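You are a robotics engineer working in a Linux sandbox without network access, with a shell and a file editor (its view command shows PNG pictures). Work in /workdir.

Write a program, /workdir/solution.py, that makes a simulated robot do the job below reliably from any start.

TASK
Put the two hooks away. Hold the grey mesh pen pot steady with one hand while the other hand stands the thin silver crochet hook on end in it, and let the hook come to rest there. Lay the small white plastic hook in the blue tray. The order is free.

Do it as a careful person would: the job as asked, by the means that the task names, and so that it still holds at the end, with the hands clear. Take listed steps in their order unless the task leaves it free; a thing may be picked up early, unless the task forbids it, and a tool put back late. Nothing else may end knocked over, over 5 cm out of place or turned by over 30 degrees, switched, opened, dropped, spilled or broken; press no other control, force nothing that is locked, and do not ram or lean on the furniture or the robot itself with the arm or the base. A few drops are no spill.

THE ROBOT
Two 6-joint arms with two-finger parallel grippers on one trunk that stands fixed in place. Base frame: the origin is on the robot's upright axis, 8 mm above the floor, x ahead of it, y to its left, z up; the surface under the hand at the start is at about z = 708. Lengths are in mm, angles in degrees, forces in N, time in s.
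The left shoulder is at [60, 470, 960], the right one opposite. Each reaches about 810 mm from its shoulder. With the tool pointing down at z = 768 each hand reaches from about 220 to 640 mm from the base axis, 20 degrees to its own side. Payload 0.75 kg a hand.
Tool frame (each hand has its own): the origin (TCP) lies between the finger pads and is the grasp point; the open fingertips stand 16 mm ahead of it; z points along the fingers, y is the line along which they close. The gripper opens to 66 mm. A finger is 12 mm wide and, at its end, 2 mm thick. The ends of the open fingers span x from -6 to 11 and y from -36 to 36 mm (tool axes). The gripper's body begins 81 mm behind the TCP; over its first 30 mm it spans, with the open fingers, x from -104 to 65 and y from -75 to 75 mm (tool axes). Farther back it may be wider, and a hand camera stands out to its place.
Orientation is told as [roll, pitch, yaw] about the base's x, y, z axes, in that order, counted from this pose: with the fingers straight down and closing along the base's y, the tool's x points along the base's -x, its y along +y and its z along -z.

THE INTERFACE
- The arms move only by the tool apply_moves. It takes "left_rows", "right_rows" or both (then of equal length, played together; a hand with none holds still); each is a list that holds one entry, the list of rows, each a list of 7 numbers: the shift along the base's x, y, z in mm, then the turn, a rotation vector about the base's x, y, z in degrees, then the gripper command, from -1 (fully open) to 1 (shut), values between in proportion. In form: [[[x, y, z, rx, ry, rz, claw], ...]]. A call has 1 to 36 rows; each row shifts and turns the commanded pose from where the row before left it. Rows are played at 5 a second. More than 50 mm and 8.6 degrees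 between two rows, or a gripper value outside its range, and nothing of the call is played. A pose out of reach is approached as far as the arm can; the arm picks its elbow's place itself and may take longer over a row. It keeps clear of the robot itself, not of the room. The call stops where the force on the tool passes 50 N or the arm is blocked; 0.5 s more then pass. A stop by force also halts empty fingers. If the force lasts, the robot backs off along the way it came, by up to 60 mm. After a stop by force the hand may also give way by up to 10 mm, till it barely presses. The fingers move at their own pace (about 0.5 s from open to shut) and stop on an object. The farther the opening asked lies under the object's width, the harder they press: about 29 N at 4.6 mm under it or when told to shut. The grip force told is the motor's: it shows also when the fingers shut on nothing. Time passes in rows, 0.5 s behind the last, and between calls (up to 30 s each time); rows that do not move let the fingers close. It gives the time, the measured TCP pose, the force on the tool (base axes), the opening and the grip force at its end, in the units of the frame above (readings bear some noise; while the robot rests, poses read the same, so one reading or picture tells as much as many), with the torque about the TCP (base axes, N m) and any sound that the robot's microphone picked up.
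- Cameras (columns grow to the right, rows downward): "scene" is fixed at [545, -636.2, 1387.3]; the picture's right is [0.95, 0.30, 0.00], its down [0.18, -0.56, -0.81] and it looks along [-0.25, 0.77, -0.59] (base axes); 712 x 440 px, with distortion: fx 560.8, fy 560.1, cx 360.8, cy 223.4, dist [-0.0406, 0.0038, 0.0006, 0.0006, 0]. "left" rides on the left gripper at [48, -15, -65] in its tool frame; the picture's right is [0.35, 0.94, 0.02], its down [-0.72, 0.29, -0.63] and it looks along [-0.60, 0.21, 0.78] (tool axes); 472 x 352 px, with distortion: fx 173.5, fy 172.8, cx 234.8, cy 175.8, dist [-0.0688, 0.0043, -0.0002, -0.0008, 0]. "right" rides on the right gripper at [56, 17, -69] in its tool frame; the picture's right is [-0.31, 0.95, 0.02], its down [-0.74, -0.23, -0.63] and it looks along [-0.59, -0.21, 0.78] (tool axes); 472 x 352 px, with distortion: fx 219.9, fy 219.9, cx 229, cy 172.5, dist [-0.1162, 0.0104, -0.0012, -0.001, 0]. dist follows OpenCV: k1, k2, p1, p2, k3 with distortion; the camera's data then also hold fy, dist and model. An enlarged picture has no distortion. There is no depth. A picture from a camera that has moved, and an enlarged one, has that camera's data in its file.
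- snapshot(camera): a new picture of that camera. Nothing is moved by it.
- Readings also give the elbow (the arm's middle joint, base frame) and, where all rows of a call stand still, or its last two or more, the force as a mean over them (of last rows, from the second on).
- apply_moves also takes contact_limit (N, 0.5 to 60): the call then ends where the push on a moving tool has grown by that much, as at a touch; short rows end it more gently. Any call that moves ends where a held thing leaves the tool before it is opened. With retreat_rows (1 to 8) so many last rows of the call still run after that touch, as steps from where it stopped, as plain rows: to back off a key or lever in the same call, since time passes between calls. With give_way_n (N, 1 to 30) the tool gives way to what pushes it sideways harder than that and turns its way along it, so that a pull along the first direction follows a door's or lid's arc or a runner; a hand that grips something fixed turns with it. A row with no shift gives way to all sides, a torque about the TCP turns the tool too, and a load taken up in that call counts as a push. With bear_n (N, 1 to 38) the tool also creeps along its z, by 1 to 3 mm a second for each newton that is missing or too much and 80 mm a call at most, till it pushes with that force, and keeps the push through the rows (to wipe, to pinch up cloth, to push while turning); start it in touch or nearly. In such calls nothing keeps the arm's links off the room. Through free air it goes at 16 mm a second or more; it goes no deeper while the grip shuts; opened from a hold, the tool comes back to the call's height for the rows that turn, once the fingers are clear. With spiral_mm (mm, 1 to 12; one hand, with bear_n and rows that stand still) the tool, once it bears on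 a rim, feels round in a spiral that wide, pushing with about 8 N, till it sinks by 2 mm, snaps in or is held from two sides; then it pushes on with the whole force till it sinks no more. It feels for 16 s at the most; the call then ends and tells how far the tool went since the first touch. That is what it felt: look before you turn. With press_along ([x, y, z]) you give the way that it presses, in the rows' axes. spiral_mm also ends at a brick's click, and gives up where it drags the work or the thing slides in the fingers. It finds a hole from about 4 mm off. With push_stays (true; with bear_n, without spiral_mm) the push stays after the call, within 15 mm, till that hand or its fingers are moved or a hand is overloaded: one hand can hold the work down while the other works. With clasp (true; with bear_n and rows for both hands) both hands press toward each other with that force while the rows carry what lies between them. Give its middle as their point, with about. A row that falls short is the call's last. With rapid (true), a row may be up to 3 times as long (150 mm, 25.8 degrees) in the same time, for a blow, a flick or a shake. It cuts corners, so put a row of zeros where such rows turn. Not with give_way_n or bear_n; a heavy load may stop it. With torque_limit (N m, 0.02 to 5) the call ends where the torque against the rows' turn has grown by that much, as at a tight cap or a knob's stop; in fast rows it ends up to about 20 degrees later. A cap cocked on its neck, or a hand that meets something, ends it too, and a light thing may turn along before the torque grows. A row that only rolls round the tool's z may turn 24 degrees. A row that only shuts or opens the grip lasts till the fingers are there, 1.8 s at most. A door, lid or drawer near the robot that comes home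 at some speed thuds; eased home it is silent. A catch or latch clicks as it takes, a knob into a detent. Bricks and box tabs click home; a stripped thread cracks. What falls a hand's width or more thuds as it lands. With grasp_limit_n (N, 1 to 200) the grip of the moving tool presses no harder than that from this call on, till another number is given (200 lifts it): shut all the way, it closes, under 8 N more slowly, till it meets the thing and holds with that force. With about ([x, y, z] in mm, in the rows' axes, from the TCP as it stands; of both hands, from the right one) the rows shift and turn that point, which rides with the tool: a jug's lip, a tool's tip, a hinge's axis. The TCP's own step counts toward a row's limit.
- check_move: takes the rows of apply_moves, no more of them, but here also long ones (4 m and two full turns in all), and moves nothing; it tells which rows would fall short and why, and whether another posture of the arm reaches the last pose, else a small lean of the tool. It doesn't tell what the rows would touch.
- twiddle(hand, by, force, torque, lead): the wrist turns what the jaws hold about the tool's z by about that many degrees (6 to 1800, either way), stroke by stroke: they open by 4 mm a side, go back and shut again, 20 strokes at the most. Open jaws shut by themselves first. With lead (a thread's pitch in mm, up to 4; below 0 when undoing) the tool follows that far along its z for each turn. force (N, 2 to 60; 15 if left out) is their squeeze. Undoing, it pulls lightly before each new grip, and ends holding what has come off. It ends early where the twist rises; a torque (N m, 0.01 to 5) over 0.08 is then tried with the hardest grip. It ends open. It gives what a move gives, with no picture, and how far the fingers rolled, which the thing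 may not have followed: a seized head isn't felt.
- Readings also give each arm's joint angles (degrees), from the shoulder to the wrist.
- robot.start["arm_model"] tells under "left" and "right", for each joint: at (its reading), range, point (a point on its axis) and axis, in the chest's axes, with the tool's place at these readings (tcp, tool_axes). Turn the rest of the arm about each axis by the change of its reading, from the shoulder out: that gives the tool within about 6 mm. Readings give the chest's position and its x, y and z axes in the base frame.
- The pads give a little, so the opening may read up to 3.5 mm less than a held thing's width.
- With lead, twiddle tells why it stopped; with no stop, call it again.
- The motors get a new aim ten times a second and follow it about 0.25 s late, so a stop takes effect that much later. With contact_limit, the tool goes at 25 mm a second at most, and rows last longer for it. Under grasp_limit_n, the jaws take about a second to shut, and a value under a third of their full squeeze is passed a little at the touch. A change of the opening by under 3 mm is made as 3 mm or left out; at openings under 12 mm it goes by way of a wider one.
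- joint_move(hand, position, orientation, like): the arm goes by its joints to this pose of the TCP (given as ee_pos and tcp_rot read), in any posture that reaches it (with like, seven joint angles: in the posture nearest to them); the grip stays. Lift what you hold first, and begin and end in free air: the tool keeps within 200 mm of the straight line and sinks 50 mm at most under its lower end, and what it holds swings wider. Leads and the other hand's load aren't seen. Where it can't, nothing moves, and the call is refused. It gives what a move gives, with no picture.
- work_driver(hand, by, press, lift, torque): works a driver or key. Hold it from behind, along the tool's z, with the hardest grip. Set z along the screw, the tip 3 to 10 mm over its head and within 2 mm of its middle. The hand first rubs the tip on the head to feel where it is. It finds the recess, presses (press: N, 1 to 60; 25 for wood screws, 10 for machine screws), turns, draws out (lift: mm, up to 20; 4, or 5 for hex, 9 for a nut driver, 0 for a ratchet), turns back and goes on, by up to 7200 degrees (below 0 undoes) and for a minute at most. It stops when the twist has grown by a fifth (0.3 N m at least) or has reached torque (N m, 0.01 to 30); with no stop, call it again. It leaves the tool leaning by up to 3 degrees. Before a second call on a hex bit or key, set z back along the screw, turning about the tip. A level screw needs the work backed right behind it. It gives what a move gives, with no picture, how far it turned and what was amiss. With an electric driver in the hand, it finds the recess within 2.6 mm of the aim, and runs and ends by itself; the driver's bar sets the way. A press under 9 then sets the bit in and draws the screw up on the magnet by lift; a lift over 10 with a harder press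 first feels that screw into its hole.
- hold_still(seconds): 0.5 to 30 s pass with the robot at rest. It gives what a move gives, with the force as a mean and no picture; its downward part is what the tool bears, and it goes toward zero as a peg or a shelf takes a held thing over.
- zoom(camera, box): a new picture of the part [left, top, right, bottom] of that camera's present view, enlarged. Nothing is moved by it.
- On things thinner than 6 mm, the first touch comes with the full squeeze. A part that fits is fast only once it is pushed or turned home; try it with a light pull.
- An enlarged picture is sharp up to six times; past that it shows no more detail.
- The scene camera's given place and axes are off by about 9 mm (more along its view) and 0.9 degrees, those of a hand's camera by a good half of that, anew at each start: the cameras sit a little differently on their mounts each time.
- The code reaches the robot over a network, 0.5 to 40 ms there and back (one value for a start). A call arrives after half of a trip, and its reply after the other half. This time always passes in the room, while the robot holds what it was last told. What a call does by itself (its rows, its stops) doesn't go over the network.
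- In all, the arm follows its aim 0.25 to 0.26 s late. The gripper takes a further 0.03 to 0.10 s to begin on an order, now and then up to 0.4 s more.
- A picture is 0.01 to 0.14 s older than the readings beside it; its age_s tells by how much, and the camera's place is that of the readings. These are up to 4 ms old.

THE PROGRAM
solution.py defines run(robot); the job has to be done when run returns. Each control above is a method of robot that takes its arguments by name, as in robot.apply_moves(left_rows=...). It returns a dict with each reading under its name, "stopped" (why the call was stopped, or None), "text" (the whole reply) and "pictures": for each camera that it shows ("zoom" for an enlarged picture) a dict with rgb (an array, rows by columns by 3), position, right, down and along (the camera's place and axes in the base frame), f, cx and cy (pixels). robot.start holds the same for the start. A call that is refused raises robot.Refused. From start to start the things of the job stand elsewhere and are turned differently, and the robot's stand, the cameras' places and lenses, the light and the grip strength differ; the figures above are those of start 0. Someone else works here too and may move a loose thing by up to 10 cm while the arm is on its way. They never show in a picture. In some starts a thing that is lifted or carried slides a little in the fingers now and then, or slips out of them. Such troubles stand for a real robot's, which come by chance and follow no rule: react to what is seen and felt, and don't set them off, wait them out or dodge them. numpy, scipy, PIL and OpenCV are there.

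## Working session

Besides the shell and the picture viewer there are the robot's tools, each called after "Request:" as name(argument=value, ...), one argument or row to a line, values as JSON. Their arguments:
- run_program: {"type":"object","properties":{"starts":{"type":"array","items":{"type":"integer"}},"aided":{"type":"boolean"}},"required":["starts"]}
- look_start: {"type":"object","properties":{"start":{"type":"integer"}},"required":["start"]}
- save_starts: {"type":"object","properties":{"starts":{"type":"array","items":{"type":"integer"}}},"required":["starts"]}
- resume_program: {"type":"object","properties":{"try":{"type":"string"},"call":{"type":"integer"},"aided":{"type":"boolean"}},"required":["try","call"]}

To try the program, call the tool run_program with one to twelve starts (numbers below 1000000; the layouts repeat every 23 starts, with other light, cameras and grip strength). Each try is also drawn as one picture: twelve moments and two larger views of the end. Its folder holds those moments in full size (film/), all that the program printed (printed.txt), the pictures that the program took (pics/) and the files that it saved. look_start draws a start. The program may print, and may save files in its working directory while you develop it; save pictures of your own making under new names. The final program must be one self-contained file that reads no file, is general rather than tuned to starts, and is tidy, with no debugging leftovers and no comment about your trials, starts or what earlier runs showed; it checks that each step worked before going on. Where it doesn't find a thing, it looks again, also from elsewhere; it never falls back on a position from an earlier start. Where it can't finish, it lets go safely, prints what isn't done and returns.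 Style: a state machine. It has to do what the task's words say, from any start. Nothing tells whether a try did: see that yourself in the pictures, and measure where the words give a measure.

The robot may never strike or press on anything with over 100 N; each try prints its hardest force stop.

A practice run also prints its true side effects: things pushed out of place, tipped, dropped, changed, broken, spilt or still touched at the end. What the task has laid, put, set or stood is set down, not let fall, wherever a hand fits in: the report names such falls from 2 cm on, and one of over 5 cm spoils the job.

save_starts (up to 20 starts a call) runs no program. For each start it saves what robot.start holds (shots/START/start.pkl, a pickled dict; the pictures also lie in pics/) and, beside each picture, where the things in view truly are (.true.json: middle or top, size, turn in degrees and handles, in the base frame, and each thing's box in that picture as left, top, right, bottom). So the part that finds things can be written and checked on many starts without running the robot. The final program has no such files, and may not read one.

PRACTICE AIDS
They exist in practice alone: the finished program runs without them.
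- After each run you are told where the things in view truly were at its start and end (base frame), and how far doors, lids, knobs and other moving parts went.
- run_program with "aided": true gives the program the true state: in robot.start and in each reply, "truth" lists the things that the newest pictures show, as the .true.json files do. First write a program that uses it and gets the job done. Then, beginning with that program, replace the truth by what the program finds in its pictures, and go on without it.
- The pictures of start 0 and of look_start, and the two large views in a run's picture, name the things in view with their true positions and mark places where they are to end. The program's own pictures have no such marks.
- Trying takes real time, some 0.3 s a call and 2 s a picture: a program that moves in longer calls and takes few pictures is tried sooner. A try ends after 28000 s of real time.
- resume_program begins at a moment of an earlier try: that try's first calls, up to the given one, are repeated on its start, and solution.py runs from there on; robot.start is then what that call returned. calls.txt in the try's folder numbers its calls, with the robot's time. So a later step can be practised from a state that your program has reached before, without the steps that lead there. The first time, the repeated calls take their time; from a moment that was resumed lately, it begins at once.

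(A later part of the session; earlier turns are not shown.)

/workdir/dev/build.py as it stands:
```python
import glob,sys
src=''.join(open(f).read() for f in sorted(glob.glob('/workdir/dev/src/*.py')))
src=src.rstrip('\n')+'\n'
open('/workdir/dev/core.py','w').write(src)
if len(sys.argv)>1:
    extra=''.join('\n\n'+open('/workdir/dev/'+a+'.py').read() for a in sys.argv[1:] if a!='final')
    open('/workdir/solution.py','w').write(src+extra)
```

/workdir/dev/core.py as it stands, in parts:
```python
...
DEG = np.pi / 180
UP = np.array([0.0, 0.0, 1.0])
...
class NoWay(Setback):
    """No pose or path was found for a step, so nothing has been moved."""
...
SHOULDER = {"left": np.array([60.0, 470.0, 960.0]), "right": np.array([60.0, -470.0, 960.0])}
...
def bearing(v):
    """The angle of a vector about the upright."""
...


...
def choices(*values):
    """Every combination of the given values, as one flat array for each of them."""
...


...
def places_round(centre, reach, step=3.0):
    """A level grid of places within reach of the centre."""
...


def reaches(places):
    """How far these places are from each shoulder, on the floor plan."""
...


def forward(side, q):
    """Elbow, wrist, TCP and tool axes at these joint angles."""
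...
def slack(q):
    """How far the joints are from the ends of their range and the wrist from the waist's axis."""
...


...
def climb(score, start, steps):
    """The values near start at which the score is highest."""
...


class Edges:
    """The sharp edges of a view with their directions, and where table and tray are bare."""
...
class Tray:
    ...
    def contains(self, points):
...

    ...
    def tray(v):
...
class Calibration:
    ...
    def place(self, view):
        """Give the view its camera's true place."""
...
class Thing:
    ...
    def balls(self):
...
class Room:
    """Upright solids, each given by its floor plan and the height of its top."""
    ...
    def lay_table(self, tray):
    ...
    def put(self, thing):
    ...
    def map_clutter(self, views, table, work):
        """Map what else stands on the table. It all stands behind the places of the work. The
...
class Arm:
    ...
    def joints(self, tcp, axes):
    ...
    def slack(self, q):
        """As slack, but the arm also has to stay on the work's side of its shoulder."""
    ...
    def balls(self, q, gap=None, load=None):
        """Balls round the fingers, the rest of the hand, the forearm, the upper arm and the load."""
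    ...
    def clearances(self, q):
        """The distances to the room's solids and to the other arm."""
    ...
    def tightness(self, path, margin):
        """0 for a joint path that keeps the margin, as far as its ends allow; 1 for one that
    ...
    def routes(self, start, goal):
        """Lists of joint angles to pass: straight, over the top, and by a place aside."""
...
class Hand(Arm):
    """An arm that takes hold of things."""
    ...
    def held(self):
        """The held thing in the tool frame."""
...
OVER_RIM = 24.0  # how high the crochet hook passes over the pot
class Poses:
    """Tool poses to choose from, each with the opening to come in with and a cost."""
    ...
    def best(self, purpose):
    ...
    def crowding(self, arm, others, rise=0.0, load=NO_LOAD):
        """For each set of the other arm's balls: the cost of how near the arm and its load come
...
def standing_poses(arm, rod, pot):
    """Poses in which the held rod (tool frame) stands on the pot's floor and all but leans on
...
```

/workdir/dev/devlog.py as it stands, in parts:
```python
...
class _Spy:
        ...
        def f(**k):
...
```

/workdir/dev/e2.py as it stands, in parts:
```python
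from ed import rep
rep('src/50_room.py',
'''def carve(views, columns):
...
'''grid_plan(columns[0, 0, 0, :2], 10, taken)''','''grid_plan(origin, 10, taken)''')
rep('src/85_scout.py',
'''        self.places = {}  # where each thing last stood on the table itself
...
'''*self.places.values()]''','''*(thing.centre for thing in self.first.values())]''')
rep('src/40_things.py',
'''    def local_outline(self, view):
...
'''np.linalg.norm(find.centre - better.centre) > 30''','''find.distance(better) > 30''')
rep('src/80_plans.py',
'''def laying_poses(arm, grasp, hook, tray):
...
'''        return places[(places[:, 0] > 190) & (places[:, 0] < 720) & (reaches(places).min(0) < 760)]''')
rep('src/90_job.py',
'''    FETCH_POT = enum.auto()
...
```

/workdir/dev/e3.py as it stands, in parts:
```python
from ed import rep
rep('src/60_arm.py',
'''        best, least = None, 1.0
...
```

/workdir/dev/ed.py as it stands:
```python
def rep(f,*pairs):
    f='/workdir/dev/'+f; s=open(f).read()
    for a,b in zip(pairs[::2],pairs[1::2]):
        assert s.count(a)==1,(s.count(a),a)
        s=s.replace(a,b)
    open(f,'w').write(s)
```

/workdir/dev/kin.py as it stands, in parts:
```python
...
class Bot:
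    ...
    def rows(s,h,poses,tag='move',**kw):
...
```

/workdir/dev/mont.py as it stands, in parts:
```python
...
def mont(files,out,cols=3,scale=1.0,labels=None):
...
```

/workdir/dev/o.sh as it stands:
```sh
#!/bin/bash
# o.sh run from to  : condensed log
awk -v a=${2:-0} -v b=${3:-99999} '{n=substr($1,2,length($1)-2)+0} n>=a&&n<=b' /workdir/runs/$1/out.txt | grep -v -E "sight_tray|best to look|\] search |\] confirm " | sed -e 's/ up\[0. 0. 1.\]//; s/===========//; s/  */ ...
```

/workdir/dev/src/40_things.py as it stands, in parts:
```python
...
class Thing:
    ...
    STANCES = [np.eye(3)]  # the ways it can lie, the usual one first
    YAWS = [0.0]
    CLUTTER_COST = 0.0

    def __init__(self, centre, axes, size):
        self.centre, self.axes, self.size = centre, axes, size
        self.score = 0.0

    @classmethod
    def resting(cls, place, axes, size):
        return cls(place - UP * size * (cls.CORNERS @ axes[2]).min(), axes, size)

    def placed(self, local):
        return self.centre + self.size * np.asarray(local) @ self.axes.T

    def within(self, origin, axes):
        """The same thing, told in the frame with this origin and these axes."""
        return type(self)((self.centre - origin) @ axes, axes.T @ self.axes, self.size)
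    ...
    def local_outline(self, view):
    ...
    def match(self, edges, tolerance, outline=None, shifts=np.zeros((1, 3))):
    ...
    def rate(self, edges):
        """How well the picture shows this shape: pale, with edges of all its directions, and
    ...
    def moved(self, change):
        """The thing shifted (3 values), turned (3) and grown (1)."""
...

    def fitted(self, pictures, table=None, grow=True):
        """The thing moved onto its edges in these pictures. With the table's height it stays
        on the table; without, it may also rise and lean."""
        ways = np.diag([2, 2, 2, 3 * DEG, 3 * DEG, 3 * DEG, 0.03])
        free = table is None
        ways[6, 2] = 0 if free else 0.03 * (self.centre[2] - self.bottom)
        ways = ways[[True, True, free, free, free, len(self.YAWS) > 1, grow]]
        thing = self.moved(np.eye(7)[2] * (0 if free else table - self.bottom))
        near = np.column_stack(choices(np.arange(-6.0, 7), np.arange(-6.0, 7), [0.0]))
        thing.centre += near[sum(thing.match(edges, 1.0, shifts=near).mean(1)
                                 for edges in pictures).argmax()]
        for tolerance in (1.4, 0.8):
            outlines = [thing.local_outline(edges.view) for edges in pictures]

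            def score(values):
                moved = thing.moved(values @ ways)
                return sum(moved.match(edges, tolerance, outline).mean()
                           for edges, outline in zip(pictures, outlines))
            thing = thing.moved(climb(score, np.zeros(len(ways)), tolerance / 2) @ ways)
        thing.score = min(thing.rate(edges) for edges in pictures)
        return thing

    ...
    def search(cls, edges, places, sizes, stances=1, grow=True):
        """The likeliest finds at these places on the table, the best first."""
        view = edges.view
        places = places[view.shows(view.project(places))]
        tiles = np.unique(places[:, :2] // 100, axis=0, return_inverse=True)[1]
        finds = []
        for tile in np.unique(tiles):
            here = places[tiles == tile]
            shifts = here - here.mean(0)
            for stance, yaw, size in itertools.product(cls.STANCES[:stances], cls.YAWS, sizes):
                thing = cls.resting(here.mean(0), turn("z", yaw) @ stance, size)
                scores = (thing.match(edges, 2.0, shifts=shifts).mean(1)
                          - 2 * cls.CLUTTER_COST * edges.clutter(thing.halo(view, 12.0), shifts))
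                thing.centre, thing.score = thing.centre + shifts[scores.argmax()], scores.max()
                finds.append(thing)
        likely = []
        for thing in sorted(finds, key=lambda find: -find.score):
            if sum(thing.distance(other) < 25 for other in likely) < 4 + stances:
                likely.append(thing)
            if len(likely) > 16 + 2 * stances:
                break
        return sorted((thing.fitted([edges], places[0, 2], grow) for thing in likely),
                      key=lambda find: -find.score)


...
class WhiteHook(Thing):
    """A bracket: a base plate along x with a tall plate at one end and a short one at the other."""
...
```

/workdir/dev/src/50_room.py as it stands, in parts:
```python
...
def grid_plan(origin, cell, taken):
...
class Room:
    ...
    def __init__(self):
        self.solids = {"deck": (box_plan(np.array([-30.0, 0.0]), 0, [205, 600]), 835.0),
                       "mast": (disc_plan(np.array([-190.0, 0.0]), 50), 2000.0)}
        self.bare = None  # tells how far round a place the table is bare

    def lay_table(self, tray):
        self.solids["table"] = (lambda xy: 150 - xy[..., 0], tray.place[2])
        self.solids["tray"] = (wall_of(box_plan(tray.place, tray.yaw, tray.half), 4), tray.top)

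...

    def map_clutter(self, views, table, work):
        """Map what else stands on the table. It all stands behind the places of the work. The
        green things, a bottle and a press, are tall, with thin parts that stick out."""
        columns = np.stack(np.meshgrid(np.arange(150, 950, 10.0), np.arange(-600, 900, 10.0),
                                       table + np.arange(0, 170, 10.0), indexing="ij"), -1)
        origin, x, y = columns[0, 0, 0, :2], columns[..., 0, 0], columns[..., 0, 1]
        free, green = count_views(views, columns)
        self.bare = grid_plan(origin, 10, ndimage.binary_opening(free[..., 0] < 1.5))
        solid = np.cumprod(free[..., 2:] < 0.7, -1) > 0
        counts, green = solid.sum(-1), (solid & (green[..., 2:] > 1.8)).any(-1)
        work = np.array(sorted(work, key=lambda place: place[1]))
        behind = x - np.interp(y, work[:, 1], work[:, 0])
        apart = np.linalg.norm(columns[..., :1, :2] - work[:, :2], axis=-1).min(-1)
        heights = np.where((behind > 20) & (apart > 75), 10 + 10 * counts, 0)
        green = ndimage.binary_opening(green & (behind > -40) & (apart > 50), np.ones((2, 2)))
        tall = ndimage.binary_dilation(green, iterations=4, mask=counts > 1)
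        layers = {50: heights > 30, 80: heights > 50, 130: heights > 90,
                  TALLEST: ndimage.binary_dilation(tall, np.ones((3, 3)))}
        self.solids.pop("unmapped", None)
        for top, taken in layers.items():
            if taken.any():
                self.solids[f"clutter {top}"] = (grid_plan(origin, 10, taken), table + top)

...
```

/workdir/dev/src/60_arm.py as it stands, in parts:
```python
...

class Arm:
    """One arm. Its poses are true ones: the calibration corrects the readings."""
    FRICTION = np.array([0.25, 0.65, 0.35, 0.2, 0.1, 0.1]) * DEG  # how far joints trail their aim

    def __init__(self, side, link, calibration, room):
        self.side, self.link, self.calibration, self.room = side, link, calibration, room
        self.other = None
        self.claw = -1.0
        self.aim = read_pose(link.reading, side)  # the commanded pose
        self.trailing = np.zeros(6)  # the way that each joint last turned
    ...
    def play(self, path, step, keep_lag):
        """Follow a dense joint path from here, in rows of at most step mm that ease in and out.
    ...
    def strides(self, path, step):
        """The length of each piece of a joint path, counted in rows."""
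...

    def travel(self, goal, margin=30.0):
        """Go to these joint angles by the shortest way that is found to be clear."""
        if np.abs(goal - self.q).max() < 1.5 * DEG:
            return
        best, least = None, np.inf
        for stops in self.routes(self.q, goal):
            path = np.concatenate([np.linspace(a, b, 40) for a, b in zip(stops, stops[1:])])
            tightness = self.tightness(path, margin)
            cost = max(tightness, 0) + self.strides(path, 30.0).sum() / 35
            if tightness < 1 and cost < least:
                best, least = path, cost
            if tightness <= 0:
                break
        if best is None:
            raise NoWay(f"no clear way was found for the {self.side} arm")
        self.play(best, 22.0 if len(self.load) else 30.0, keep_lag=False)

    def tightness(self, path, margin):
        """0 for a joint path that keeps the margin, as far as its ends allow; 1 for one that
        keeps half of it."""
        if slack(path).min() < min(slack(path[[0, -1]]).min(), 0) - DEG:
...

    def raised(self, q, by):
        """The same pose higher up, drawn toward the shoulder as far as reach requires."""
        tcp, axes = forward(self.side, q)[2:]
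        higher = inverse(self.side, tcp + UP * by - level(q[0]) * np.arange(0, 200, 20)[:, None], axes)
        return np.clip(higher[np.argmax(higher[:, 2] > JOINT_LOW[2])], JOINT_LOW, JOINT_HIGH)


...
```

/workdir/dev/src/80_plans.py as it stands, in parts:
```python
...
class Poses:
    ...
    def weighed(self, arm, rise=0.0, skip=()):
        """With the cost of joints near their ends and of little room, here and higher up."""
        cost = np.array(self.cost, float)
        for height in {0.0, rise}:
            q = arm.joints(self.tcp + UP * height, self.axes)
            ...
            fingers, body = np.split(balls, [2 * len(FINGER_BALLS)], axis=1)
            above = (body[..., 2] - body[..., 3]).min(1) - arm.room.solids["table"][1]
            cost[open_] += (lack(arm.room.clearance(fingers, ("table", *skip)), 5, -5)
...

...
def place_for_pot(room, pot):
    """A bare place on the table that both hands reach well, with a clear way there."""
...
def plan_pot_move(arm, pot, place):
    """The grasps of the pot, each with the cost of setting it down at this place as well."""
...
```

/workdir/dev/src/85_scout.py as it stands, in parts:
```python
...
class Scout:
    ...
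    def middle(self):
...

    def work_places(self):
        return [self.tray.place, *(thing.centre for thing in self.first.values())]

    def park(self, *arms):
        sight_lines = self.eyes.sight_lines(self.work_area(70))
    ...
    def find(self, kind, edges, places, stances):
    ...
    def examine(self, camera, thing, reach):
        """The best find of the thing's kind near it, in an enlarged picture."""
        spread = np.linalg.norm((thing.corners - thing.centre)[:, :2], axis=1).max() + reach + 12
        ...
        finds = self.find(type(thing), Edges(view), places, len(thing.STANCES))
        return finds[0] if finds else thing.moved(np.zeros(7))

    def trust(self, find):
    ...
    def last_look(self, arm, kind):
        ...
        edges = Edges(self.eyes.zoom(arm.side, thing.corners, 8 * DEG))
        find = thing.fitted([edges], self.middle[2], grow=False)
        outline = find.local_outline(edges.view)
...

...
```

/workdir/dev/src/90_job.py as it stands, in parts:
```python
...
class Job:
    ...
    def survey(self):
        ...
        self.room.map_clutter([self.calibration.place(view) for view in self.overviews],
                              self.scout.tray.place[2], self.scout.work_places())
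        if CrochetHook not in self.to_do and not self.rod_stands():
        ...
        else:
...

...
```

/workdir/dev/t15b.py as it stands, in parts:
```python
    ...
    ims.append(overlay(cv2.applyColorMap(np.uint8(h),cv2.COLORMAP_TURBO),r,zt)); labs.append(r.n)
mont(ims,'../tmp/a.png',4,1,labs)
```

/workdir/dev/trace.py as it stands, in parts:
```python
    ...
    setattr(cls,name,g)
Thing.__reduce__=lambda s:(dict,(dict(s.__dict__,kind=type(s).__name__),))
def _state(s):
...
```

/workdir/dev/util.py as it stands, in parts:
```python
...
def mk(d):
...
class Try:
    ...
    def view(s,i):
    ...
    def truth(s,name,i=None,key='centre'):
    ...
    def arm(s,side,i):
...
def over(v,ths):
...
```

```bash
cd /workdir/dev && cat >> util.py <<'E'
def state(r,i):
    import types
    link=types.SimpleNamespace(reading=[e[2] for e in r.log[:i+1] if 'left_ee_pos' in e[2]][-1]); room=Room()
    L,R=[Hand(s,link,r.cal,room) for s in SHOULDER]; L.other=R; R.other=L
    room.lay_table(r.cal.tray); things={}; first={}
    for j,t,k in r.notes:
        res=k.get('result')
        if j<=i and t in('examine','confirm','last_look') and res and res['score']>0.5:
            things[res['kind']]=mk(res); first.setdefault(res['kind'],mk(res))
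    for th in things.values(): room.put(th)
    end=[j for j,t,k in r.notes if t=='calibrate'][-1]
    views=[r.view(j) for j in range(end) if r.log[j][0]=='snapshot' and r.log[j][1]['camera']!='scene']
    room.map_clutter(views,r.cal.tray.place[2],[r.cal.tray.place]+[t.centre for t in first.values()])
    return L,R,room,things
E
cat > t18.py <<'E'
from util import *
for name,i in(('014_start8',152),('014_start9',165)):
    r=Try(name); L,R,room,T=state(r,i); rod=T['CrochetHook']; pot=T['Pot']
    L.thing=rod; L.grasp=Poses(*r.arm('left',i-1).pose,22.,0.); del room.solids[rod.NAME]; L.load=L.held.balls()
    st=standing_poses(L,L.held,pot); h=pot.size+OVER_RIM; st.cost+=st.crowding(L,[R.balls(R.q)],h,L.load)[0]; p=st.best('')
    goal=L.joints(p.tcp+UP*h,p.axes); print(name,p.tcp,L.q/DEG,goal/DEG)
    for k,stops in enumerate(L.routes(L.q,goal)):
        path=np.concatenate([np.linspace(a,b,40) for a,b in zip(stops,stops[1:])])
        c=L.clearances(path)
        if k<16: print(k,round(L.tightness(path,30),2),c.min(1),c.argmin(1),c[:,[0,-1]].ravel(),round(slack(path).min()/DEG),c[0,:12:2])
E
python3 build.py; python3 t18.py
```

```text
014_start8 [408.3   8.4 812.4] [ 14.3  22.7 138.  -36.1  37.1 -29.7] [-35.6  38.4  87.8 -90.4  59.6 112.7]
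0 3.94 [-41.   24.8] [ 9 39] [ 25.2  15.8 349.4  24.8] 23 [ 25.2  16.9   0.9 -24.1 -37.4 -41. ]
1 3.94 [-41.   24.8] [ 49 119] [ 25.2  15.8 349.4  24.8] 23 [25.2 25.2 25.2 25.2 25.2 25.2]
2 3.94 [-41.   24.8] [49 79] [ 25.2  15.8 349.4  24.8] 23 [25.2 25.  24.8 24.6 24.4 24.3]
3 3.94 [-41.   24.8] [ 49 119] [ 25.2  15.8 349.4  24.8] 23 [25.2 25.  24.8 24.6 24.4 24.3]
4 3.94 [-41.   21.7] [47 96] [ 25.2  15.8 349.4  24.8] 23 [25.2 25.2 25.2 25.2 25.2 25.2]
5 3.94 [-41.   24.8] [49 79] [ 25.2  15.8 349.4  24.8] 23 [25.2 24.1 23.  22.1 21.3 20.6]
6 3.94 [-41.   21.7] [48 96] [ 25.2  15.8 349.4  24.8] 23 [25.2 25.  24.8 24.6 24.4 24.3]
7 3.94 [-41.   24.8] [ 49 119] [ 25.2  15.8 349.4  24.8] 23 [25.2 24.1 23.  22.1 21.3 20.6]
8 3.94 [-41.   18.1] [ 47 104] [ 25.2  15.8 349.4  24.8] 23 [25.2 25.2 25.2 25.2 25.2 25.2]
9 1.54 [ 2.2 24.8] [47 79] [ 25.2  15.8 349.4  24.8] 23 [25.2 22.2 19.5 17.1 15.1 13.4]
10 3.91 [-40.3  21.7] [48 96] [ 25.2  15.8 349.4  24.8] 23 [25.2 24.1 23.  22.1 21.3 20.6]
11 3.94 [-41.   18.1] [ 47 104] [ 25.2  15.8 349.4  24.8] 23 [25.2 25.  24.8 24.6 24.4 24.3]
12 1.21 [ 8.2 24.8] [ 46 119] [ 25.2  15.8 349.4  24.8] 23 [25.2 22.2 19.5 17.1 15.1 13.4]
13 3.77 [-37.8  18.1] [ 47 104] [ 25.2  15.8 349.4  24.8] 23 [25.2 24.1 23.  22.1 21.3 20.6]
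14 1.12 [ 9.8 21.7] [19 96] [ 25.2  15.8 349.4  24.8] 23 [25.2 22.2 19.5 17.1 15.1 13.4]
15 1.12 [ 9.8 18.1] [ 19 104] [ 25.2  15.8 349.4  24.8] 23 [25.2 22.2 19.5 17.1 15.1 13.4]
014_start9 [ 442.7 -111.   905.7] [  19.6   -2.4  143.7  -24.1   26.6 -123.1] [-46.7  42.6  63.2 -95.8  38.7  97.4]
0 4.22 [-46.   22.5] [21 39] [ 25.5  23.5 593.3  22.5] 13 [ 25.5   1.7  -7.8  -7.8  -7.8 -35. ]
1 4.06 [-43.   21.5] [ 59 112] [ 25.5  23.5 593.3  22.5] 13 [25.5 25.5 25.5 25.5 25.5 25.5]
2 3.94 [-41.   22.5] [54 87] [ 25.5  23.5 593.3  22.5] 13 [25.5 28.1 27.9 27.6 27.4 27.1]
3 3.94 [-41.   21.5] [ 54 112] [ 25.5  23.5 593.3  22.5] 13 [25.5 28.1 27.9 27.6 27.4 27.1]
4 4.05 [-42.9  20.7] [ 55 115] [ 25.5  23.5 593.3  22.5] 13 [25.5 25.5 25.5 25.5 25.5 25.5]
5 3.72 [-37.   22.5] [57 87] [ 25.5  23.5 593.3  22.5] 13 [25.5 27.1 25.7 24.5 23.4 22.5]
6 3.94 [-41.   20.7] [ 54 115] [ 25.5  23.5 593.3  22.5] 13 [25.5 28.1 27.9 27.6 27.4 27.1]
7 3.28 [-29.   21.5] [ 51 112] [ 25.5  23.5 593.3  22.5] 13 [25.5 27.1 25.7 24.5 23.4 22.5]
8 3.94 [-41.   18.7] [ 54 106] [ 25.5  23.5 593.3  22.5] 11 [25.5 25.5 25.5 25.5 25.5 25.5]
9 2.1 [-7.8 22.5] [43 87] [ 25.5  23.5 593.3  22.5] 13 [25.5 25.1 22.  19.2 16.8 14.8]
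10 3.03 [-24.5  20.7] [ 52 115] [ 25.5  23.5 593.3  22.5] 13 [25.5 27.1 25.7 24.5 23.4 22.5]
11 3.72 [-37.   18.7] [ 51 106] [ 25.5  23.5 593.3  22.5] 11 [25.5 28.1 27.9 27.6 27.4 27.1]
12 2.1 [-7.8 21.5] [ 43 112] [ 25.5  23.5 593.3  22.5] 13 [25.5 25.1 22.  19.2 16.8 14.8]
13 2.75 [-19.4  18.7] [ 50 106] [ 25.5  23.5 593.3  22.5] 11 [25.5 27.1 25.7 24.5 23.4 22.5]
14 2.1 [-7.8 20.7] [ 43 115] [ 25.5  23.5 593.3  22.5] 13 [25.5 25.1 22.  19.2 16.8 14.8]
15 2.1 [-7.8 18.7] [ 43 106] [ 25.5  23.5 593.3  22.5] 11 [25.5 25.1 22.  19.2 16.8 14.8]
```

```bash
cd /workdir/dev && python3 - <<'E'
s=open('src/60_arm.py').read()
a=s.index('    def travel(self, goal'); b=s.index('    def raised(self, q, by):')
s=s[:a]+'''    def travel(self, goal, margin=30.0):
        """Go to these joint angles by a short and clear way."""
        if np.abs(goal - self.q).max() > 1.5 * DEG:
            self.play(self.route(goal, margin).path, 22.0 if len(self.load) else 30.0, keep_lag=False)

    def route(self, goal, margin):
        """The best of the ways straight and over the top, bent till it is clear."""
        heights = (0, 50, 110, 180)
        ends = itertools.product(*[[self.raised(q, by) for by in heights] for q in (self.q, goal)])
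        best = min(Route(self, np.array([self.q, a, (a + b) / 2, b, goal]), margin) for a, b in ends)
        random = np.random.default_rng(len(self.failures))
        for good_enough in np.linspace(0, 1, 600):
            if best.tightness <= good_enough:
                return best
            bend = random.normal(0, random.uniform(3, 30) * DEG, 6) * [1, 0.6, 0.6, 1, 1, 2]
            stops = best.stops + np.outer([0, *random.random(3) ** 2, 0], bend)
            best = min(best, Route(self, stops, margin))
        raise NoWay(f"no clear way was found for the {self.side} arm")

'''+s[b:]
s=s.replace('''class Arm:
''','''class Route:
    """An arm's way through a list of joint angles. Its tightness is 0 if it keeps the margin, as
    far as its ends allow, and 1 if it keeps half of it."""

    def __init__(self, arm, stops, margin):
        self.stops = stops
        self.path = np.concatenate([np.linspace(a, b, 30) for a, b in zip(stops, stops[1:])])
        tcp = forward(arm.side, self.path)[2]
        gone = np.cumsum(np.linalg.norm(np.diff(tcp, axis=0, prepend=tcp[:1]), axis=1))
        free = arm.clearances(self.path)
        at_goal = np.maximum(free[:, -1:], [[-np.inf], [12]])
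        wanted = np.minimum(free[:, :1] + 0.1 * gone, at_goal + 0.1 * (gone[-1] - gone))
        wanted = np.minimum(wanted - 3, [[margin], [30]])
        short = np.maximum(wanted - free, 0) / (np.maximum(wanted, 0) / 2 + 3)
        strain = max(min(slack(stops[[0, -1]]).min(), 0) - slack(self.path).min() - DEG, 0)
        self.tightness = short.max() + strain / DEG
        self.cost = 2 * self.tightness + 3 * short.mean() + arm.strides(self.path, 30.0).sum() / 35

    def __lt__(self, other):
        return self.cost < other.cost


class Arm:
''',1)
open('src/60_arm.py','w').write(s)
E
cat > t18.py <<'E'
from util import *
for name,i in(('014_start8',152),('014_start9',165),('014_start10',168)):
    r=Try(name); L,R,room,T=state(r,i); rod=T['CrochetHook']; pot=T['Pot']
    L.thing=rod; L.grasp=Poses(*r.arm('left',i-1).pose,22.,0.); del room.solids[rod.NAME]; L.load=L.held.balls()
    st=standing_poses(L,L.held,pot); h=pot.size+OVER_RIM; st.cost+=st.crowding(L,[R.balls(R.q)],h,L.load)[0]; p=st.best('')
    goal=L.joints(p.tcp+UP*h,p.axes)
    for seed in range(4):
        L.failures=[0]*seed; t0=time.time()
        try: b=L.route(goal,30); tcp=forward('left',b.path)[2]; print(name,f'{b.tightness:.2f} rows {L.strides(b.path,30).sum():.0f} zmax {tcp[:,2].max()-pot.bottom:.0f} {time.time()-t0:.1f}s',forward('left',b.stops[1:4])[2].ravel().round())
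        except NoWay as e: print(name,e,time.time()-t0)
E
python3 build.py; python3 t18.py
```

```text
014_start8 0.00 rows 41 zmax 261 0.2s [209. 352. 937. 385. 272. 954. 381.  66. 967.]
014_start8 0.06 rows 45 zmax 340 0.3s [ 226.  493.  939.  375.  318. 1021.  413.   23. 1046.]
014_start8 0.00 rows 45 zmax 283 0.2s [198. 462. 944. 331. 383. 989. 430.  44. 986.]
014_start8 0.00 rows 36 zmax 323 0.2s [ 237.  466.  903.  275.  252.  938.  424.   17. 1029.]
014_start9 0.03 rows 62 zmax 466 0.5s [ 343.  595. 1054.  562.  311. 1228.  404. -110. 1256.]
014_start9 0.00 rows 53 zmax 376 0.1s [ 285.  618. 1054.  565.  380. 1146.  456.  -99. 1166.]
014_start9 0.00 rows 46 zmax 364 0.2s [ 234.  432. 1007.  451.  184. 1124.  467.  -93. 1154.]
014_start9 0.00 rows 47 zmax 364 0.2s [ 256.  523.  984.  446.  300. 1129.  488.  -47. 1146.]
014_start10 0.00 rows 45 zmax 469 0.2s [ 353.  324.  934.  226.   92. 1101.  281.  -59. 1273.]
014_start10 0.00 rows 51 zmax 444 0.1s [ 422.  256.  999.  505.  129. 1070.  133. -137. 1249.]
014_start10 0.01 rows 40 zmax 415 0.1s [ 433.  355.  951.  506.  138. 1029.  277.  -94. 1219.]
014_start10 0.00 rows 41 zmax 401 0.2s [ 399.  378.  942.  323.   94. 1048.  308.  -82. 1205.]
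```

```bash
cd /workdir/dev && cat > e4.py <<'E'
from ed import rep
rep('src/60_arm.py',
'''        for good_enough in np.linspace(0, 1, 600):
            if best.tightness <= good_enough:
                return best
            bend = random.normal(0, random.uniform(3, 30) * DEG, 6) * [1, 0.6, 0.6, 1, 1, 2]
            stops = best.stops + np.outer([0, *random.random(3) ** 2, 0], bend)
            best = min(best, Route(self, stops, margin))
        raise NoWay(f"no clear way was found for the {self.side} arm")
''','''        for spread in np.geomspace(30, 4, 500 if best.tightness > 0.1 or len(self.load) else 0):
            bend = random.normal(0, spread * DEG, 6) * [1, 0.6, 0.6, 1, 1, 2]
            stops = best.stops + np.outer([0, *random.random(3) ** 2, 0], bend)
            best = min(best, Route(self, stops, margin))
        if best.tightness > 1:
            raise NoWay(f"no clear way was found for the {self.side} arm")
        return best
''',
'''bent till it is clear."""''','''bent further to lower its cost."""''',
'''and 1 if it keeps half of it."""''','''and 1 if it keeps half of it. A load is best carried low over bare table."""''',
'''        tcp = forward(arm.side, self.path)[2]
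''','''        tcp, axes = forward(arm.side, self.path)[2:]
''',
'''        self.cost = 2 * self.tightness + 3 * short.mean() + arm.strides(self.path, 30.0).sum() / 35
''','''        rows = arm.strides(self.path, 30.0)
        if len(arm.load):
            load = (tcp + axes @ arm.load[:, :3].mean(0))[1:]
            rows *= ((load[:, 2] - arm.room.table) / 200
                     + np.interp(arm.room.bare(load[:, :2]), [0, 60], [2, 0.3]))
        self.cost = 3 * (self.tightness + short.mean()) + rows.sum() / 35
''')
rep('src/50_room.py','''        self.bare = None  # tells how far round a place the table is bare
''','''        self.table = None  # its height
        self.bare = None  # tells how far round a place the table is bare
''','''        self.solids["table"] = (lambda xy: 150 - xy[..., 0], tray.place[2])
''','''        self.table = tray.place[2]
        self.solids["table"] = (lambda xy: 150 - xy[..., 0], self.table)
''')
rep('src/80_plans.py','''arm.room.solids["table"][1]''','''arm.room.table''')
E
python3 e4.py; python3 build.py; cat > t18.py <<'E'
from util import *
ims=[]
for name,i in(('014_start8',152),('014_start9',165),('014_start10',168),('014_start22',0)):
    r=Try(name); L,R,room,T=state(r,i or 66); rod=T['CrochetHook']; pot=T['Pot']
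    xy=np.stack(np.meshgrid(np.arange(850,100,-2.),np.arange(750,-350,-2.),indexing='ij'),-1); P=lambda p:(int((750-p[1])/2),int((850-p[0])/2))
    im=np.repeat(np.clip(room.bare(xy)*2+60,0,255)[...,None],3,2).astype(np.uint8)
    for k,(plan,top) in room.solids.items():
        if k!='table': im[plan(xy)<1]=(60,60,min(255,top-room.table+40))
    if i:
      L.thing=rod; L.grasp=Poses(*r.arm('left',i-1).pose,22.,0.); del room.solids[rod.NAME]; L.load=L.held.balls()
      st=standing_poses(L,L.held,pot); h=pot.size+OVER_RIM; st.cost+=st.crowding(L,[R.balls(R.q)],h,L.load)[0]; p=st.best('')
      goal=L.joints(p.tcp+UP*h,p.axes)
      for seed in range(3):
        L.failures=[0]*seed; t0=time.time()
        b=L.route(goal,30); tcp,ax=forward('left',b.path)[2:]; ld=tcp+ax@L.load[:,:3].mean(0); print(name,f'{b.tightness:.2f} rows {L.strides(b.path,30).sum():.0f} zmax {ld[:,2].max()-pot.bottom:.0f} {time.time()-t0:.1f}s')
        cv2.polylines(im,[np.array([P(p) for p in ld])],False,(0,160,0))
    else:
      pl=place_for_pot(room,pot); print(pl,reaches(pl[None]).ravel(),plan_pot_move(L,pot,pl).cost.min()); cv2.circle(im,P(pl),21,(0,160,0))
    ims.append(im)
mont(ims,'../tmp/a.png',2)
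E
python3 t18.py
```

```text
014_start8 0.00 rows 32 zmax 168 2.5s
014_start8 0.00 rows 38 zmax 168 2.4s
014_start8 0.00 rows 30 zmax 169 2.6s
014_start9 0.00 rows 52 zmax 274 2.5s
014_start9 0.00 rows 45 zmax 225 2.5s
014_start9 0.00 rows 53 zmax 285 2.6s
014_start10 0.00 rows 42 zmax 276 2.5s
014_start10 0.00 rows 41 zmax 299 2.6s
014_start10 0.00 rows 34 zmax 207 2.6s
[471.5  80.1 813.6] [566.9 687. ] 0.16807516668797562
```

View /workdir/tmp/a.png

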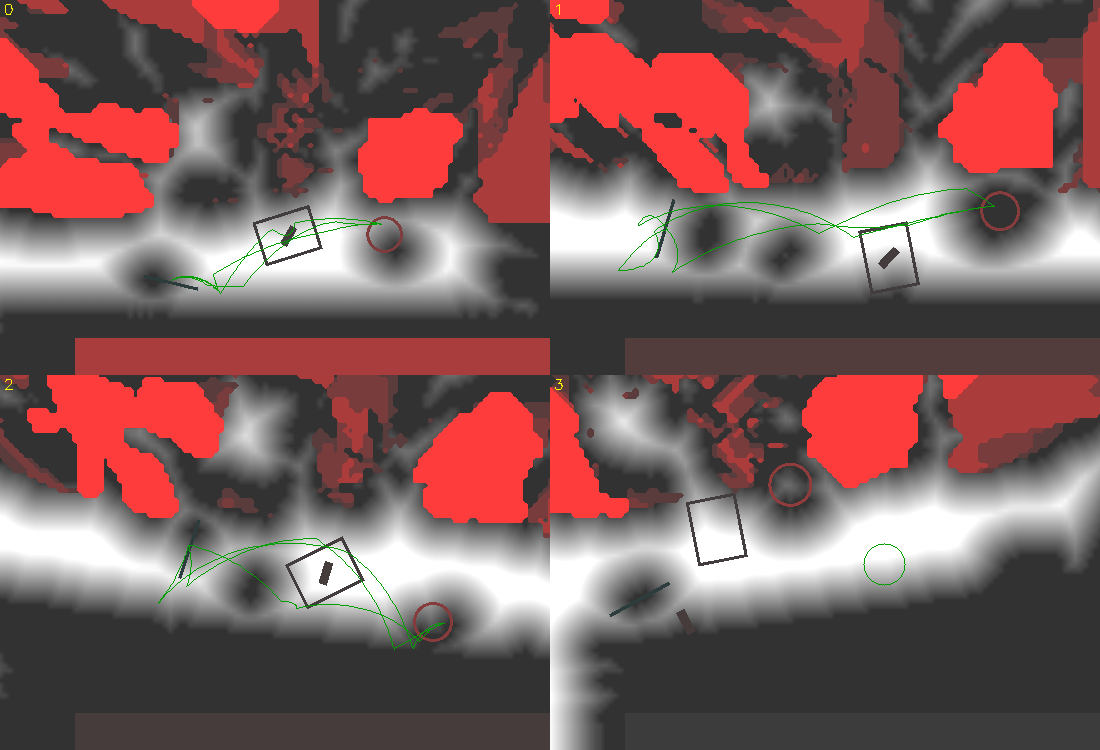

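```bash
cd /workdir/dev && cat > e5.py <<'E'
from ed import rep
rep('src/50_room.py','''    def map_clutter(self, views, table, work):''','''    def map_clutter(self, views, tray, things):''',
'''table + np.arange(0, 170, 10.0), indexing''','''self.table + np.arange(0, 170, 10.0), indexing''',
'''        self.bare = grid_plan(origin, 10, ndimage.binary_opening(free[..., 0] < 1.5))
''','',
'''        work = np.array(sorted(work, key=lambda place: place[1]))
''','''        work = np.array([tray.place, *(thing.centre for thing in things)])
        work = work[work[:, 1].argsort()]
''',
'''        heights = np.where(''','''        bare = ~ndimage.binary_opening(free[..., 0] < 1.5)
        bare |= ndimage.binary_fill_holes(bare) & (apart < 70)
        self.bare = grid_plan(origin, 10, ~bare | tray.contains(columns[..., 0, :]))
        heights = np.where(''',
'''taken), table + top)''','''taken), self.table + top)''')
rep('src/85_scout.py','''    def work_places(self):
        return [self.tray.place, *(thing.centre for thing in self.first.values())]

''','',
'''        """The best find of the thing's kind near it, in an enlarged picture."""''',
'''        """The best find of the thing's kind near it, in an enlarged picture. One view can mistake
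        how a thing lies, so the other camera's picture of it has a say as well."""''',
'''        return finds[0] if finds else thing.moved(np.zeros(7))
''','''        if thing.edges and thing.edges.view.camera != camera and len(thing.STANCES) > 1:
            finds.sort(key=lambda find: -find.score - find.fitted(thing.edges, self.room.table).score)
        return finds[0] if finds else thing.moved(np.zeros(7))
''',
'''thing.fitted([edges], self.middle[2], grow=False)''','''thing.fitted(edges, self.room.table)''')
rep('src/90_job.py','''self.scout.tray.place[2], self.scout.work_places())''','''self.scout.tray, self.scout.first.values())''')
s=open('src/40_things.py').read()
a=s.index('    def fitted('); b=s.index('    @classmethod\n    def search')
s=s[:a]+'''    def fitted(self, edges, ground, grow=False):
        """The thing, on a ground of this height, moved onto its edges in the picture."""
        ways = np.diag([2, 2, 2, 3 * DEG, 3 * DEG, 3 * DEG, 0.03])
        ways[6, 2] = 0.03 * (self.centre[2] - self.bottom)
        ways = ways[[True, True, False, False, False, len(self.YAWS) > 1, grow]]
        thing = self.moved(np.eye(7)[2] * (ground - self.bottom))
        near = np.column_stack(choices(np.arange(-6.0, 7), np.arange(-6.0, 7), [0.0]))
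        thing.centre += near[thing.match(edges, 1.0, shifts=near).mean(1).argmax()]
        for tolerance in (1.4, 0.8):
            outline = thing.local_outline(edges.view)
            best = climb(lambda values: thing.moved(values @ ways).match(edges, tolerance, outline).mean(),
                         np.zeros(len(ways)), tolerance / 2)
            thing = thing.moved(best @ ways)
        thing.score, thing.edges = thing.rate(edges), edges
        return thing

'''+s[b:]
open('src/40_things.py','w').write(s)
rep('src/40_things.py','thing.fitted([edges], places','thing.fitted(edges, places','''        self.score = 0.0
''','''        self.edges, self.score = None, 0.0  # the picture that it was found in, and how well
''')
rep('util.py','r.cal.tray.place[2],[r.cal.tray.place]+[t.centre for t in first.values()])','r.cal.tray,first.values())')
rep('trace.py','dict(s.__dict__,kind=','dict(s.__dict__,edges=None,kind=')
E
python3 e5.py; python3 build.py; cat > t19.py <<'E'
from util import *
for name in sys.argv[1:]:
    r=Try(name); z=r.cal.tray.place[2]; prev=None; n=0
    for i,t,k in r.notes:
        res=k.get('result')
        if t=='examine' and res['kind']=='WhiteHook':
            v=r.view(i)
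            if v.camera=='scene':
                if res['score']>0.5: prev=mk(res); prev.edges=Edges(v)
            elif n<3:
                n+=1
                F=WhiteHook.search(Edges(v),places_round(prev.foot,24),[prev.size],6,False)
                S=[(f.score,f.fitted(prev.edges,z).score,f) for f in F]; S.sort(key=lambda s:-s[0]-s[1])
                wrong=[s for s in S if s[2].axes[2,2]<0.9 or s[2].axes[:,0]@prev.axes[:,0]<0][:1]
                print(name,i,[f'{a:.2f}+{b:.2f} up{f.axes[2].round()} yaw{bearing(f.axes[:,0])/DEG:.0f}' for a,b,f in S[:1]+wrong],r.truth('white printed hook',i)['yaw'])
E
export OMP_NUM_THREADS=1; python3 t19.py 014_start{22,8,6,7} & python3 t19.py 014_start{9,10} 013_start{0,2,5}; wait
```

```text
014_start9 65 ['0.74+0.78 up[0. 0. 1.] yaw137', '0.57+0.45 up[0. 0. 1.] yaw-47'] 138.0
014_start10 66 ['0.67+0.63 up[0. 0. 1.] yaw-20', '0.52+0.55 up[0. 0. 1.] yaw161'] -19.0
014_start10 92 [] -17.0
014_start10 105 [] -17.0
013_start0 100 ['0.84+0.74 up[0. 0. 1.] yaw51', '0.63+0.45 up[0. 0. 1.] yaw-128'] 51.0
013_start2 66 ['0.74+0.86 up[0. 0. 1.] yaw-8', '0.55+0.41 up[0. 0. 1.] yaw172'] -8.0
013_start5 64 ['0.65+0.72 up[0. 0. 1.] yaw-120', '0.54+0.41 up[0. 0. 1.] yaw59'] -120.0
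014_start22 68 ['0.62+0.64 up[0. 0. 1.] yaw-153', '0.54+0.41 up[0. 0. 1.] yaw27'] -153.0
014_start22 90 ['0.59+0.83 up[0. 0. 1.] yaw-161', '0.39+0.56 up[0. 0. 1.] yaw24'] -161.0
014_start22 111 ['0.55+0.58 up[0. 0. 1.] yaw22', '0.55+0.58 up[0. 0. 1.] yaw22'] -161.0
014_start8 63 ['0.54+0.73 up[0. 0. 1.] yaw178', '0.64+0.21 up[-1.  0.  0.] yaw172'] 174.0
014_start8 88 ['0.58+0.73 up[0. 0. 1.] yaw-179', '0.49+0.46 up[0. 0. 1.] yaw-1'] -180.0
014_start6 67 ['0.68+0.51 up[0. 0. 1.] yaw65', '0.56+0.26 up[0. 0. 1.] yaw-114'] 65.0
014_start7 65 ['0.60+0.63 up[0. 0. 1.] yaw-56', '0.51+0.34 up[0. 0. 1.] yaw127'] -56.0
014_start7 89 ['0.63+0.59 up[0. 0. 1.] yaw-55', '0.46+0.28 up[0. 0. 1.] yaw131'] -55.0
```

```bash
cd /workdir/dev && ./o.sh 014_start10 69 125 150 | grep -v -E "pen pot|best"; ./o.sh 014_start6 55 150 150 | grep -E "crochet|survey"; ./o.sh 014_start9 187 222 170 | grep -E "pot|close"
```

```text
[69] !! last_look left WhiteHook -> Setback the white hook is no longer under the hand
[69] !! reach_for left WhiteHook 45 -> Setback the white hook is no longer under the hand
[69] !! pick_white_hook -> Setback the white hook is no longer under the hand
[70] recover -> State.SURVEY t=131.2
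[72] follow_tray scene -> True [455.3 100.8 804.2] L126.6 err [1.3 3.8 2.1]
[74] examine scene 15 -> <white hook [433.2 239.1 813. ] yaw108 up[-0.3 0. -1. ] s96.4 sc0.06 err [ 64.2 -71.9 -4. ]> 
[84] examine scene 6 -> <white hook [619.3 288. 826.2] yaw75 up[-1. 0. 0.] s96.4 sc0.44 err [250.3 -23. 9.2]> 
[85] examine scene 6 -> <white hook [663. 51. 818.7] yaw-176 s96.4 sc0.25 err [ 294. -260. 1.7]> 
[86] examine scene 6 -> <white hook [593.9 236. 826.2] yaw-12 up[-1. 0. 0.] s96.4 sc0.31 err [224.9 -75. 9.2]> 
[87] examine scene 6 -> <white hook [629.2 425.4 813. ] yaw-156 up[-0.3 0. -1. ] s96.4 sc0.47 err [260.2 114.4 -4. ]> 
[88] examine scene 6 -> <white hook [605.3 69.9 826.2] yaw-89 up[-1. 0. 0.] s96.4 sc0.36 err [ 236.3 -241.1 9.2]> 
[89] examine scene 15 -> <crochet hook [502.4 373.7 806.5] yaw-17 s96.4 sc0.69 err [3.4 4.7 1.5]> 
[92] examine left 15 -> <white hook [619.9 416.7 826.2] yaw-162 up[-1. 0. 0.] s96.4 sc0.14 err [250.9 105.7 9.2]> 
[105] examine left 6 -> <white hook [372.1 314.3 818.7] yaw-17 s96.4 sc0.62 err [3.1 3.3 1.7]> 
[105] survey -> State.CHOOSE t=179.0
[105] choose -> State.PICK_WHITE_HOOK t=179.0
[108] examine left 24 -> <white hook [371.4 315.2 818.7] yaw-17 s96.4 sc0.71 err [2.4 4.2 1.7]> 
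[111] last_look left WhiteHook -> <white hook [372.2 315. 818.7] yaw-17 s96.4 sc0.81 err [3.2 4. 1.7]> 
[113] reach_for left WhiteHook 45 -> <pose [350.9 313.9 830.6] z[ 0. 0.2 -1. ] gap24 cost1.5> q[-34.4 9.6 118. 11.6 55.9 65.7]
[115] close_on 20 -> None gap 2.9 at [350.9 314.9 830.2]
[116] pick_white_hook -> State.LAY_WHITE_HOOK t=202.1
[119] follow_tray left -> True [455.7 101.5 804.2] L125.8 err [1.7 4.5 2.1]
[61] examine scene 6 -> <crochet hook [327.9 401.8 824.9] yaw32 s104.7 sc0.40 err [-2.1 -2.2 0.9]> 
[64] examine left 15 -> <crochet hook [326.1 402.8 824.9] yaw32 s104.7 sc0.65 err [-3.9 -1.2 0.9]> 
[64] survey -> State.CHOOSE t=127.2
[95] examine scene 15 -> <crochet hook [329.5 401.3 824.9] yaw34 s104.5 sc0.43 err [-0.5 -2.7 0.9]> 
[103] examine scene 6 -> <crochet hook [327.9 401.2 824.9] yaw33 s104.5 sc0.48 err [-2.1 -2.8 0.9]> 
[106] examine left 15 -> <crochet hook [328.1 400.9 824.9] yaw29 s104.5 sc0.48 err [-1.9 -3.1 0.9]> 
[116] examine left 6 -> <crochet hook [328.8 400.4 824.9] yaw31 s104.5 sc0.58 err [-1.2 -3.6 0.9]> 
[116] survey -> State.CHOOSE t=185.3
[129] best to grasp the crochet hook -> <pose [274.6 368.5 837.8] z[ 0.4 0.2 -0.9] gap24 cost1.4> 
[132] examine left 24 -> <crochet hook [322.6 400.3 824.9] yaw35 s103.9 sc0.39 err [-7.4 -3.7 0.9]> 
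[133] examine left 6 -> <crochet hook [323.7 401.9 824.9] yaw-147 s103.9 sc0.46 err [-6.3 -2.1 0.9]> 
[133] best to grasp the crochet hook -> <pose [275.3 370.8 837.7] z[ 0.3 0.2 -0.9] gap24 cost3.4> 
[136] last_look left CrochetHook -> <crochet hook [325.7 402.4 824.9] yaw-149 s103.9 sc0.54 err [-4.3 -1.6 0.9]> 
[147] pick_crochet_hook -> State.STAND_CROCHET_HOOK t=233.6
[147] best to stand the crochet hook in the pot -> <pose [453.3 -22.8 945.6] z[ 0. -0.9 -0.3] gap22 cost0.9> 
[188] examine scene 15 -> <pen pot [ 433. -150. 839.8] yaw0 s95.9 sc0.76 err [ 2. -0. 1.8]> 
[190] best to grasp the pen pot -> <pose [ 395.6 -149.9 891.4] z[ 0. 0.8 -0.6] gap28 cost7.1> 
[193] examine right 24 -> <pen pot [ 430.1 -153. 839.4] yaw0 s94.9 sc0.76 err [-0.9 -3. 1.4]> 
[193] best to grasp the pen pot -> <pose [ 393.1 -152.9 890.5] z[ 0. 0.8 -0.6] gap28 cost7.3> 
[196] !! last_look right Pot -> Setback the pen pot is no longer under the hand
[196] !! reach_for right Pot 35 -> Setback the pen pot is no longer under the hand
[196] !! hold_pot -> Setback the pen pot is no longer under the hand
[199] examine scene 15 -> <pen pot [ 433. -150. 839.8] yaw0 s95.8 sc0.73 err [2. 0. 1.8]> 
[201] best to grasp the pen pot -> <pose [ 433.1 -187.4 891.4] z[ 0.8 -0. -0.6] gap28 cost8.5> 
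[204] examine right 24 -> <pen pot [ 427.8 -150.1 839.3] yaw0 s94.9 sc0.79 err [-3.2 -0.1 1.3]> 
[204] best to grasp the pen pot -> <pose [ 437.2 -185.9 891.9] z[ 0.6 0.2 -0.8] gap28 cost8.4> 
[207] last_look right Pot -> <pen pot [ 426.6 -152.6 839.3] yaw0 s94.9 sc0.53 err [-4.4 -2.6 1.3]> 
[211] close_on 7 -> None gap 3.8 at [ 435.7 -191.6 890.1]
[211] hold_pot -> State.PICK_CROCHET_HOOK t=346.3
```

```bash
cd /workdir/dev && cat > pics.py <<'E'
# pics.py cols scale run:i,i ...
from util import *
ims=[];labs=[]
for a in sys.argv[3:]:
    n,I=a.split(':'); r=Try(n)
    for i in I.split(','):
        res=[k['result'] for j,t,k in r.notes if j==int(i.rstrip('o')) and k.get('result')][:1] if i[-1]=='o' else []
        ims.append(cv2.resize(over(r.view(int(i.rstrip('o'))),[mk(x) for x in res]),(472,352))); labs.append(f'{r.n} {i}')
mont(ims,'/workdir/tmp/a.png',int(sys.argv[1]),float(sys.argv[2]),labs)
E
python3 pics.py 4 0.9 014_start6:103,133,136 014_start10:75 014_start9:196,207o 013_start0:$(grep "last_look left Cro" ../runs/013_start0/out.txt | tr -d '[]' | cut -d' ' -f1) 014_start10:108
```

```text
(no output)
```

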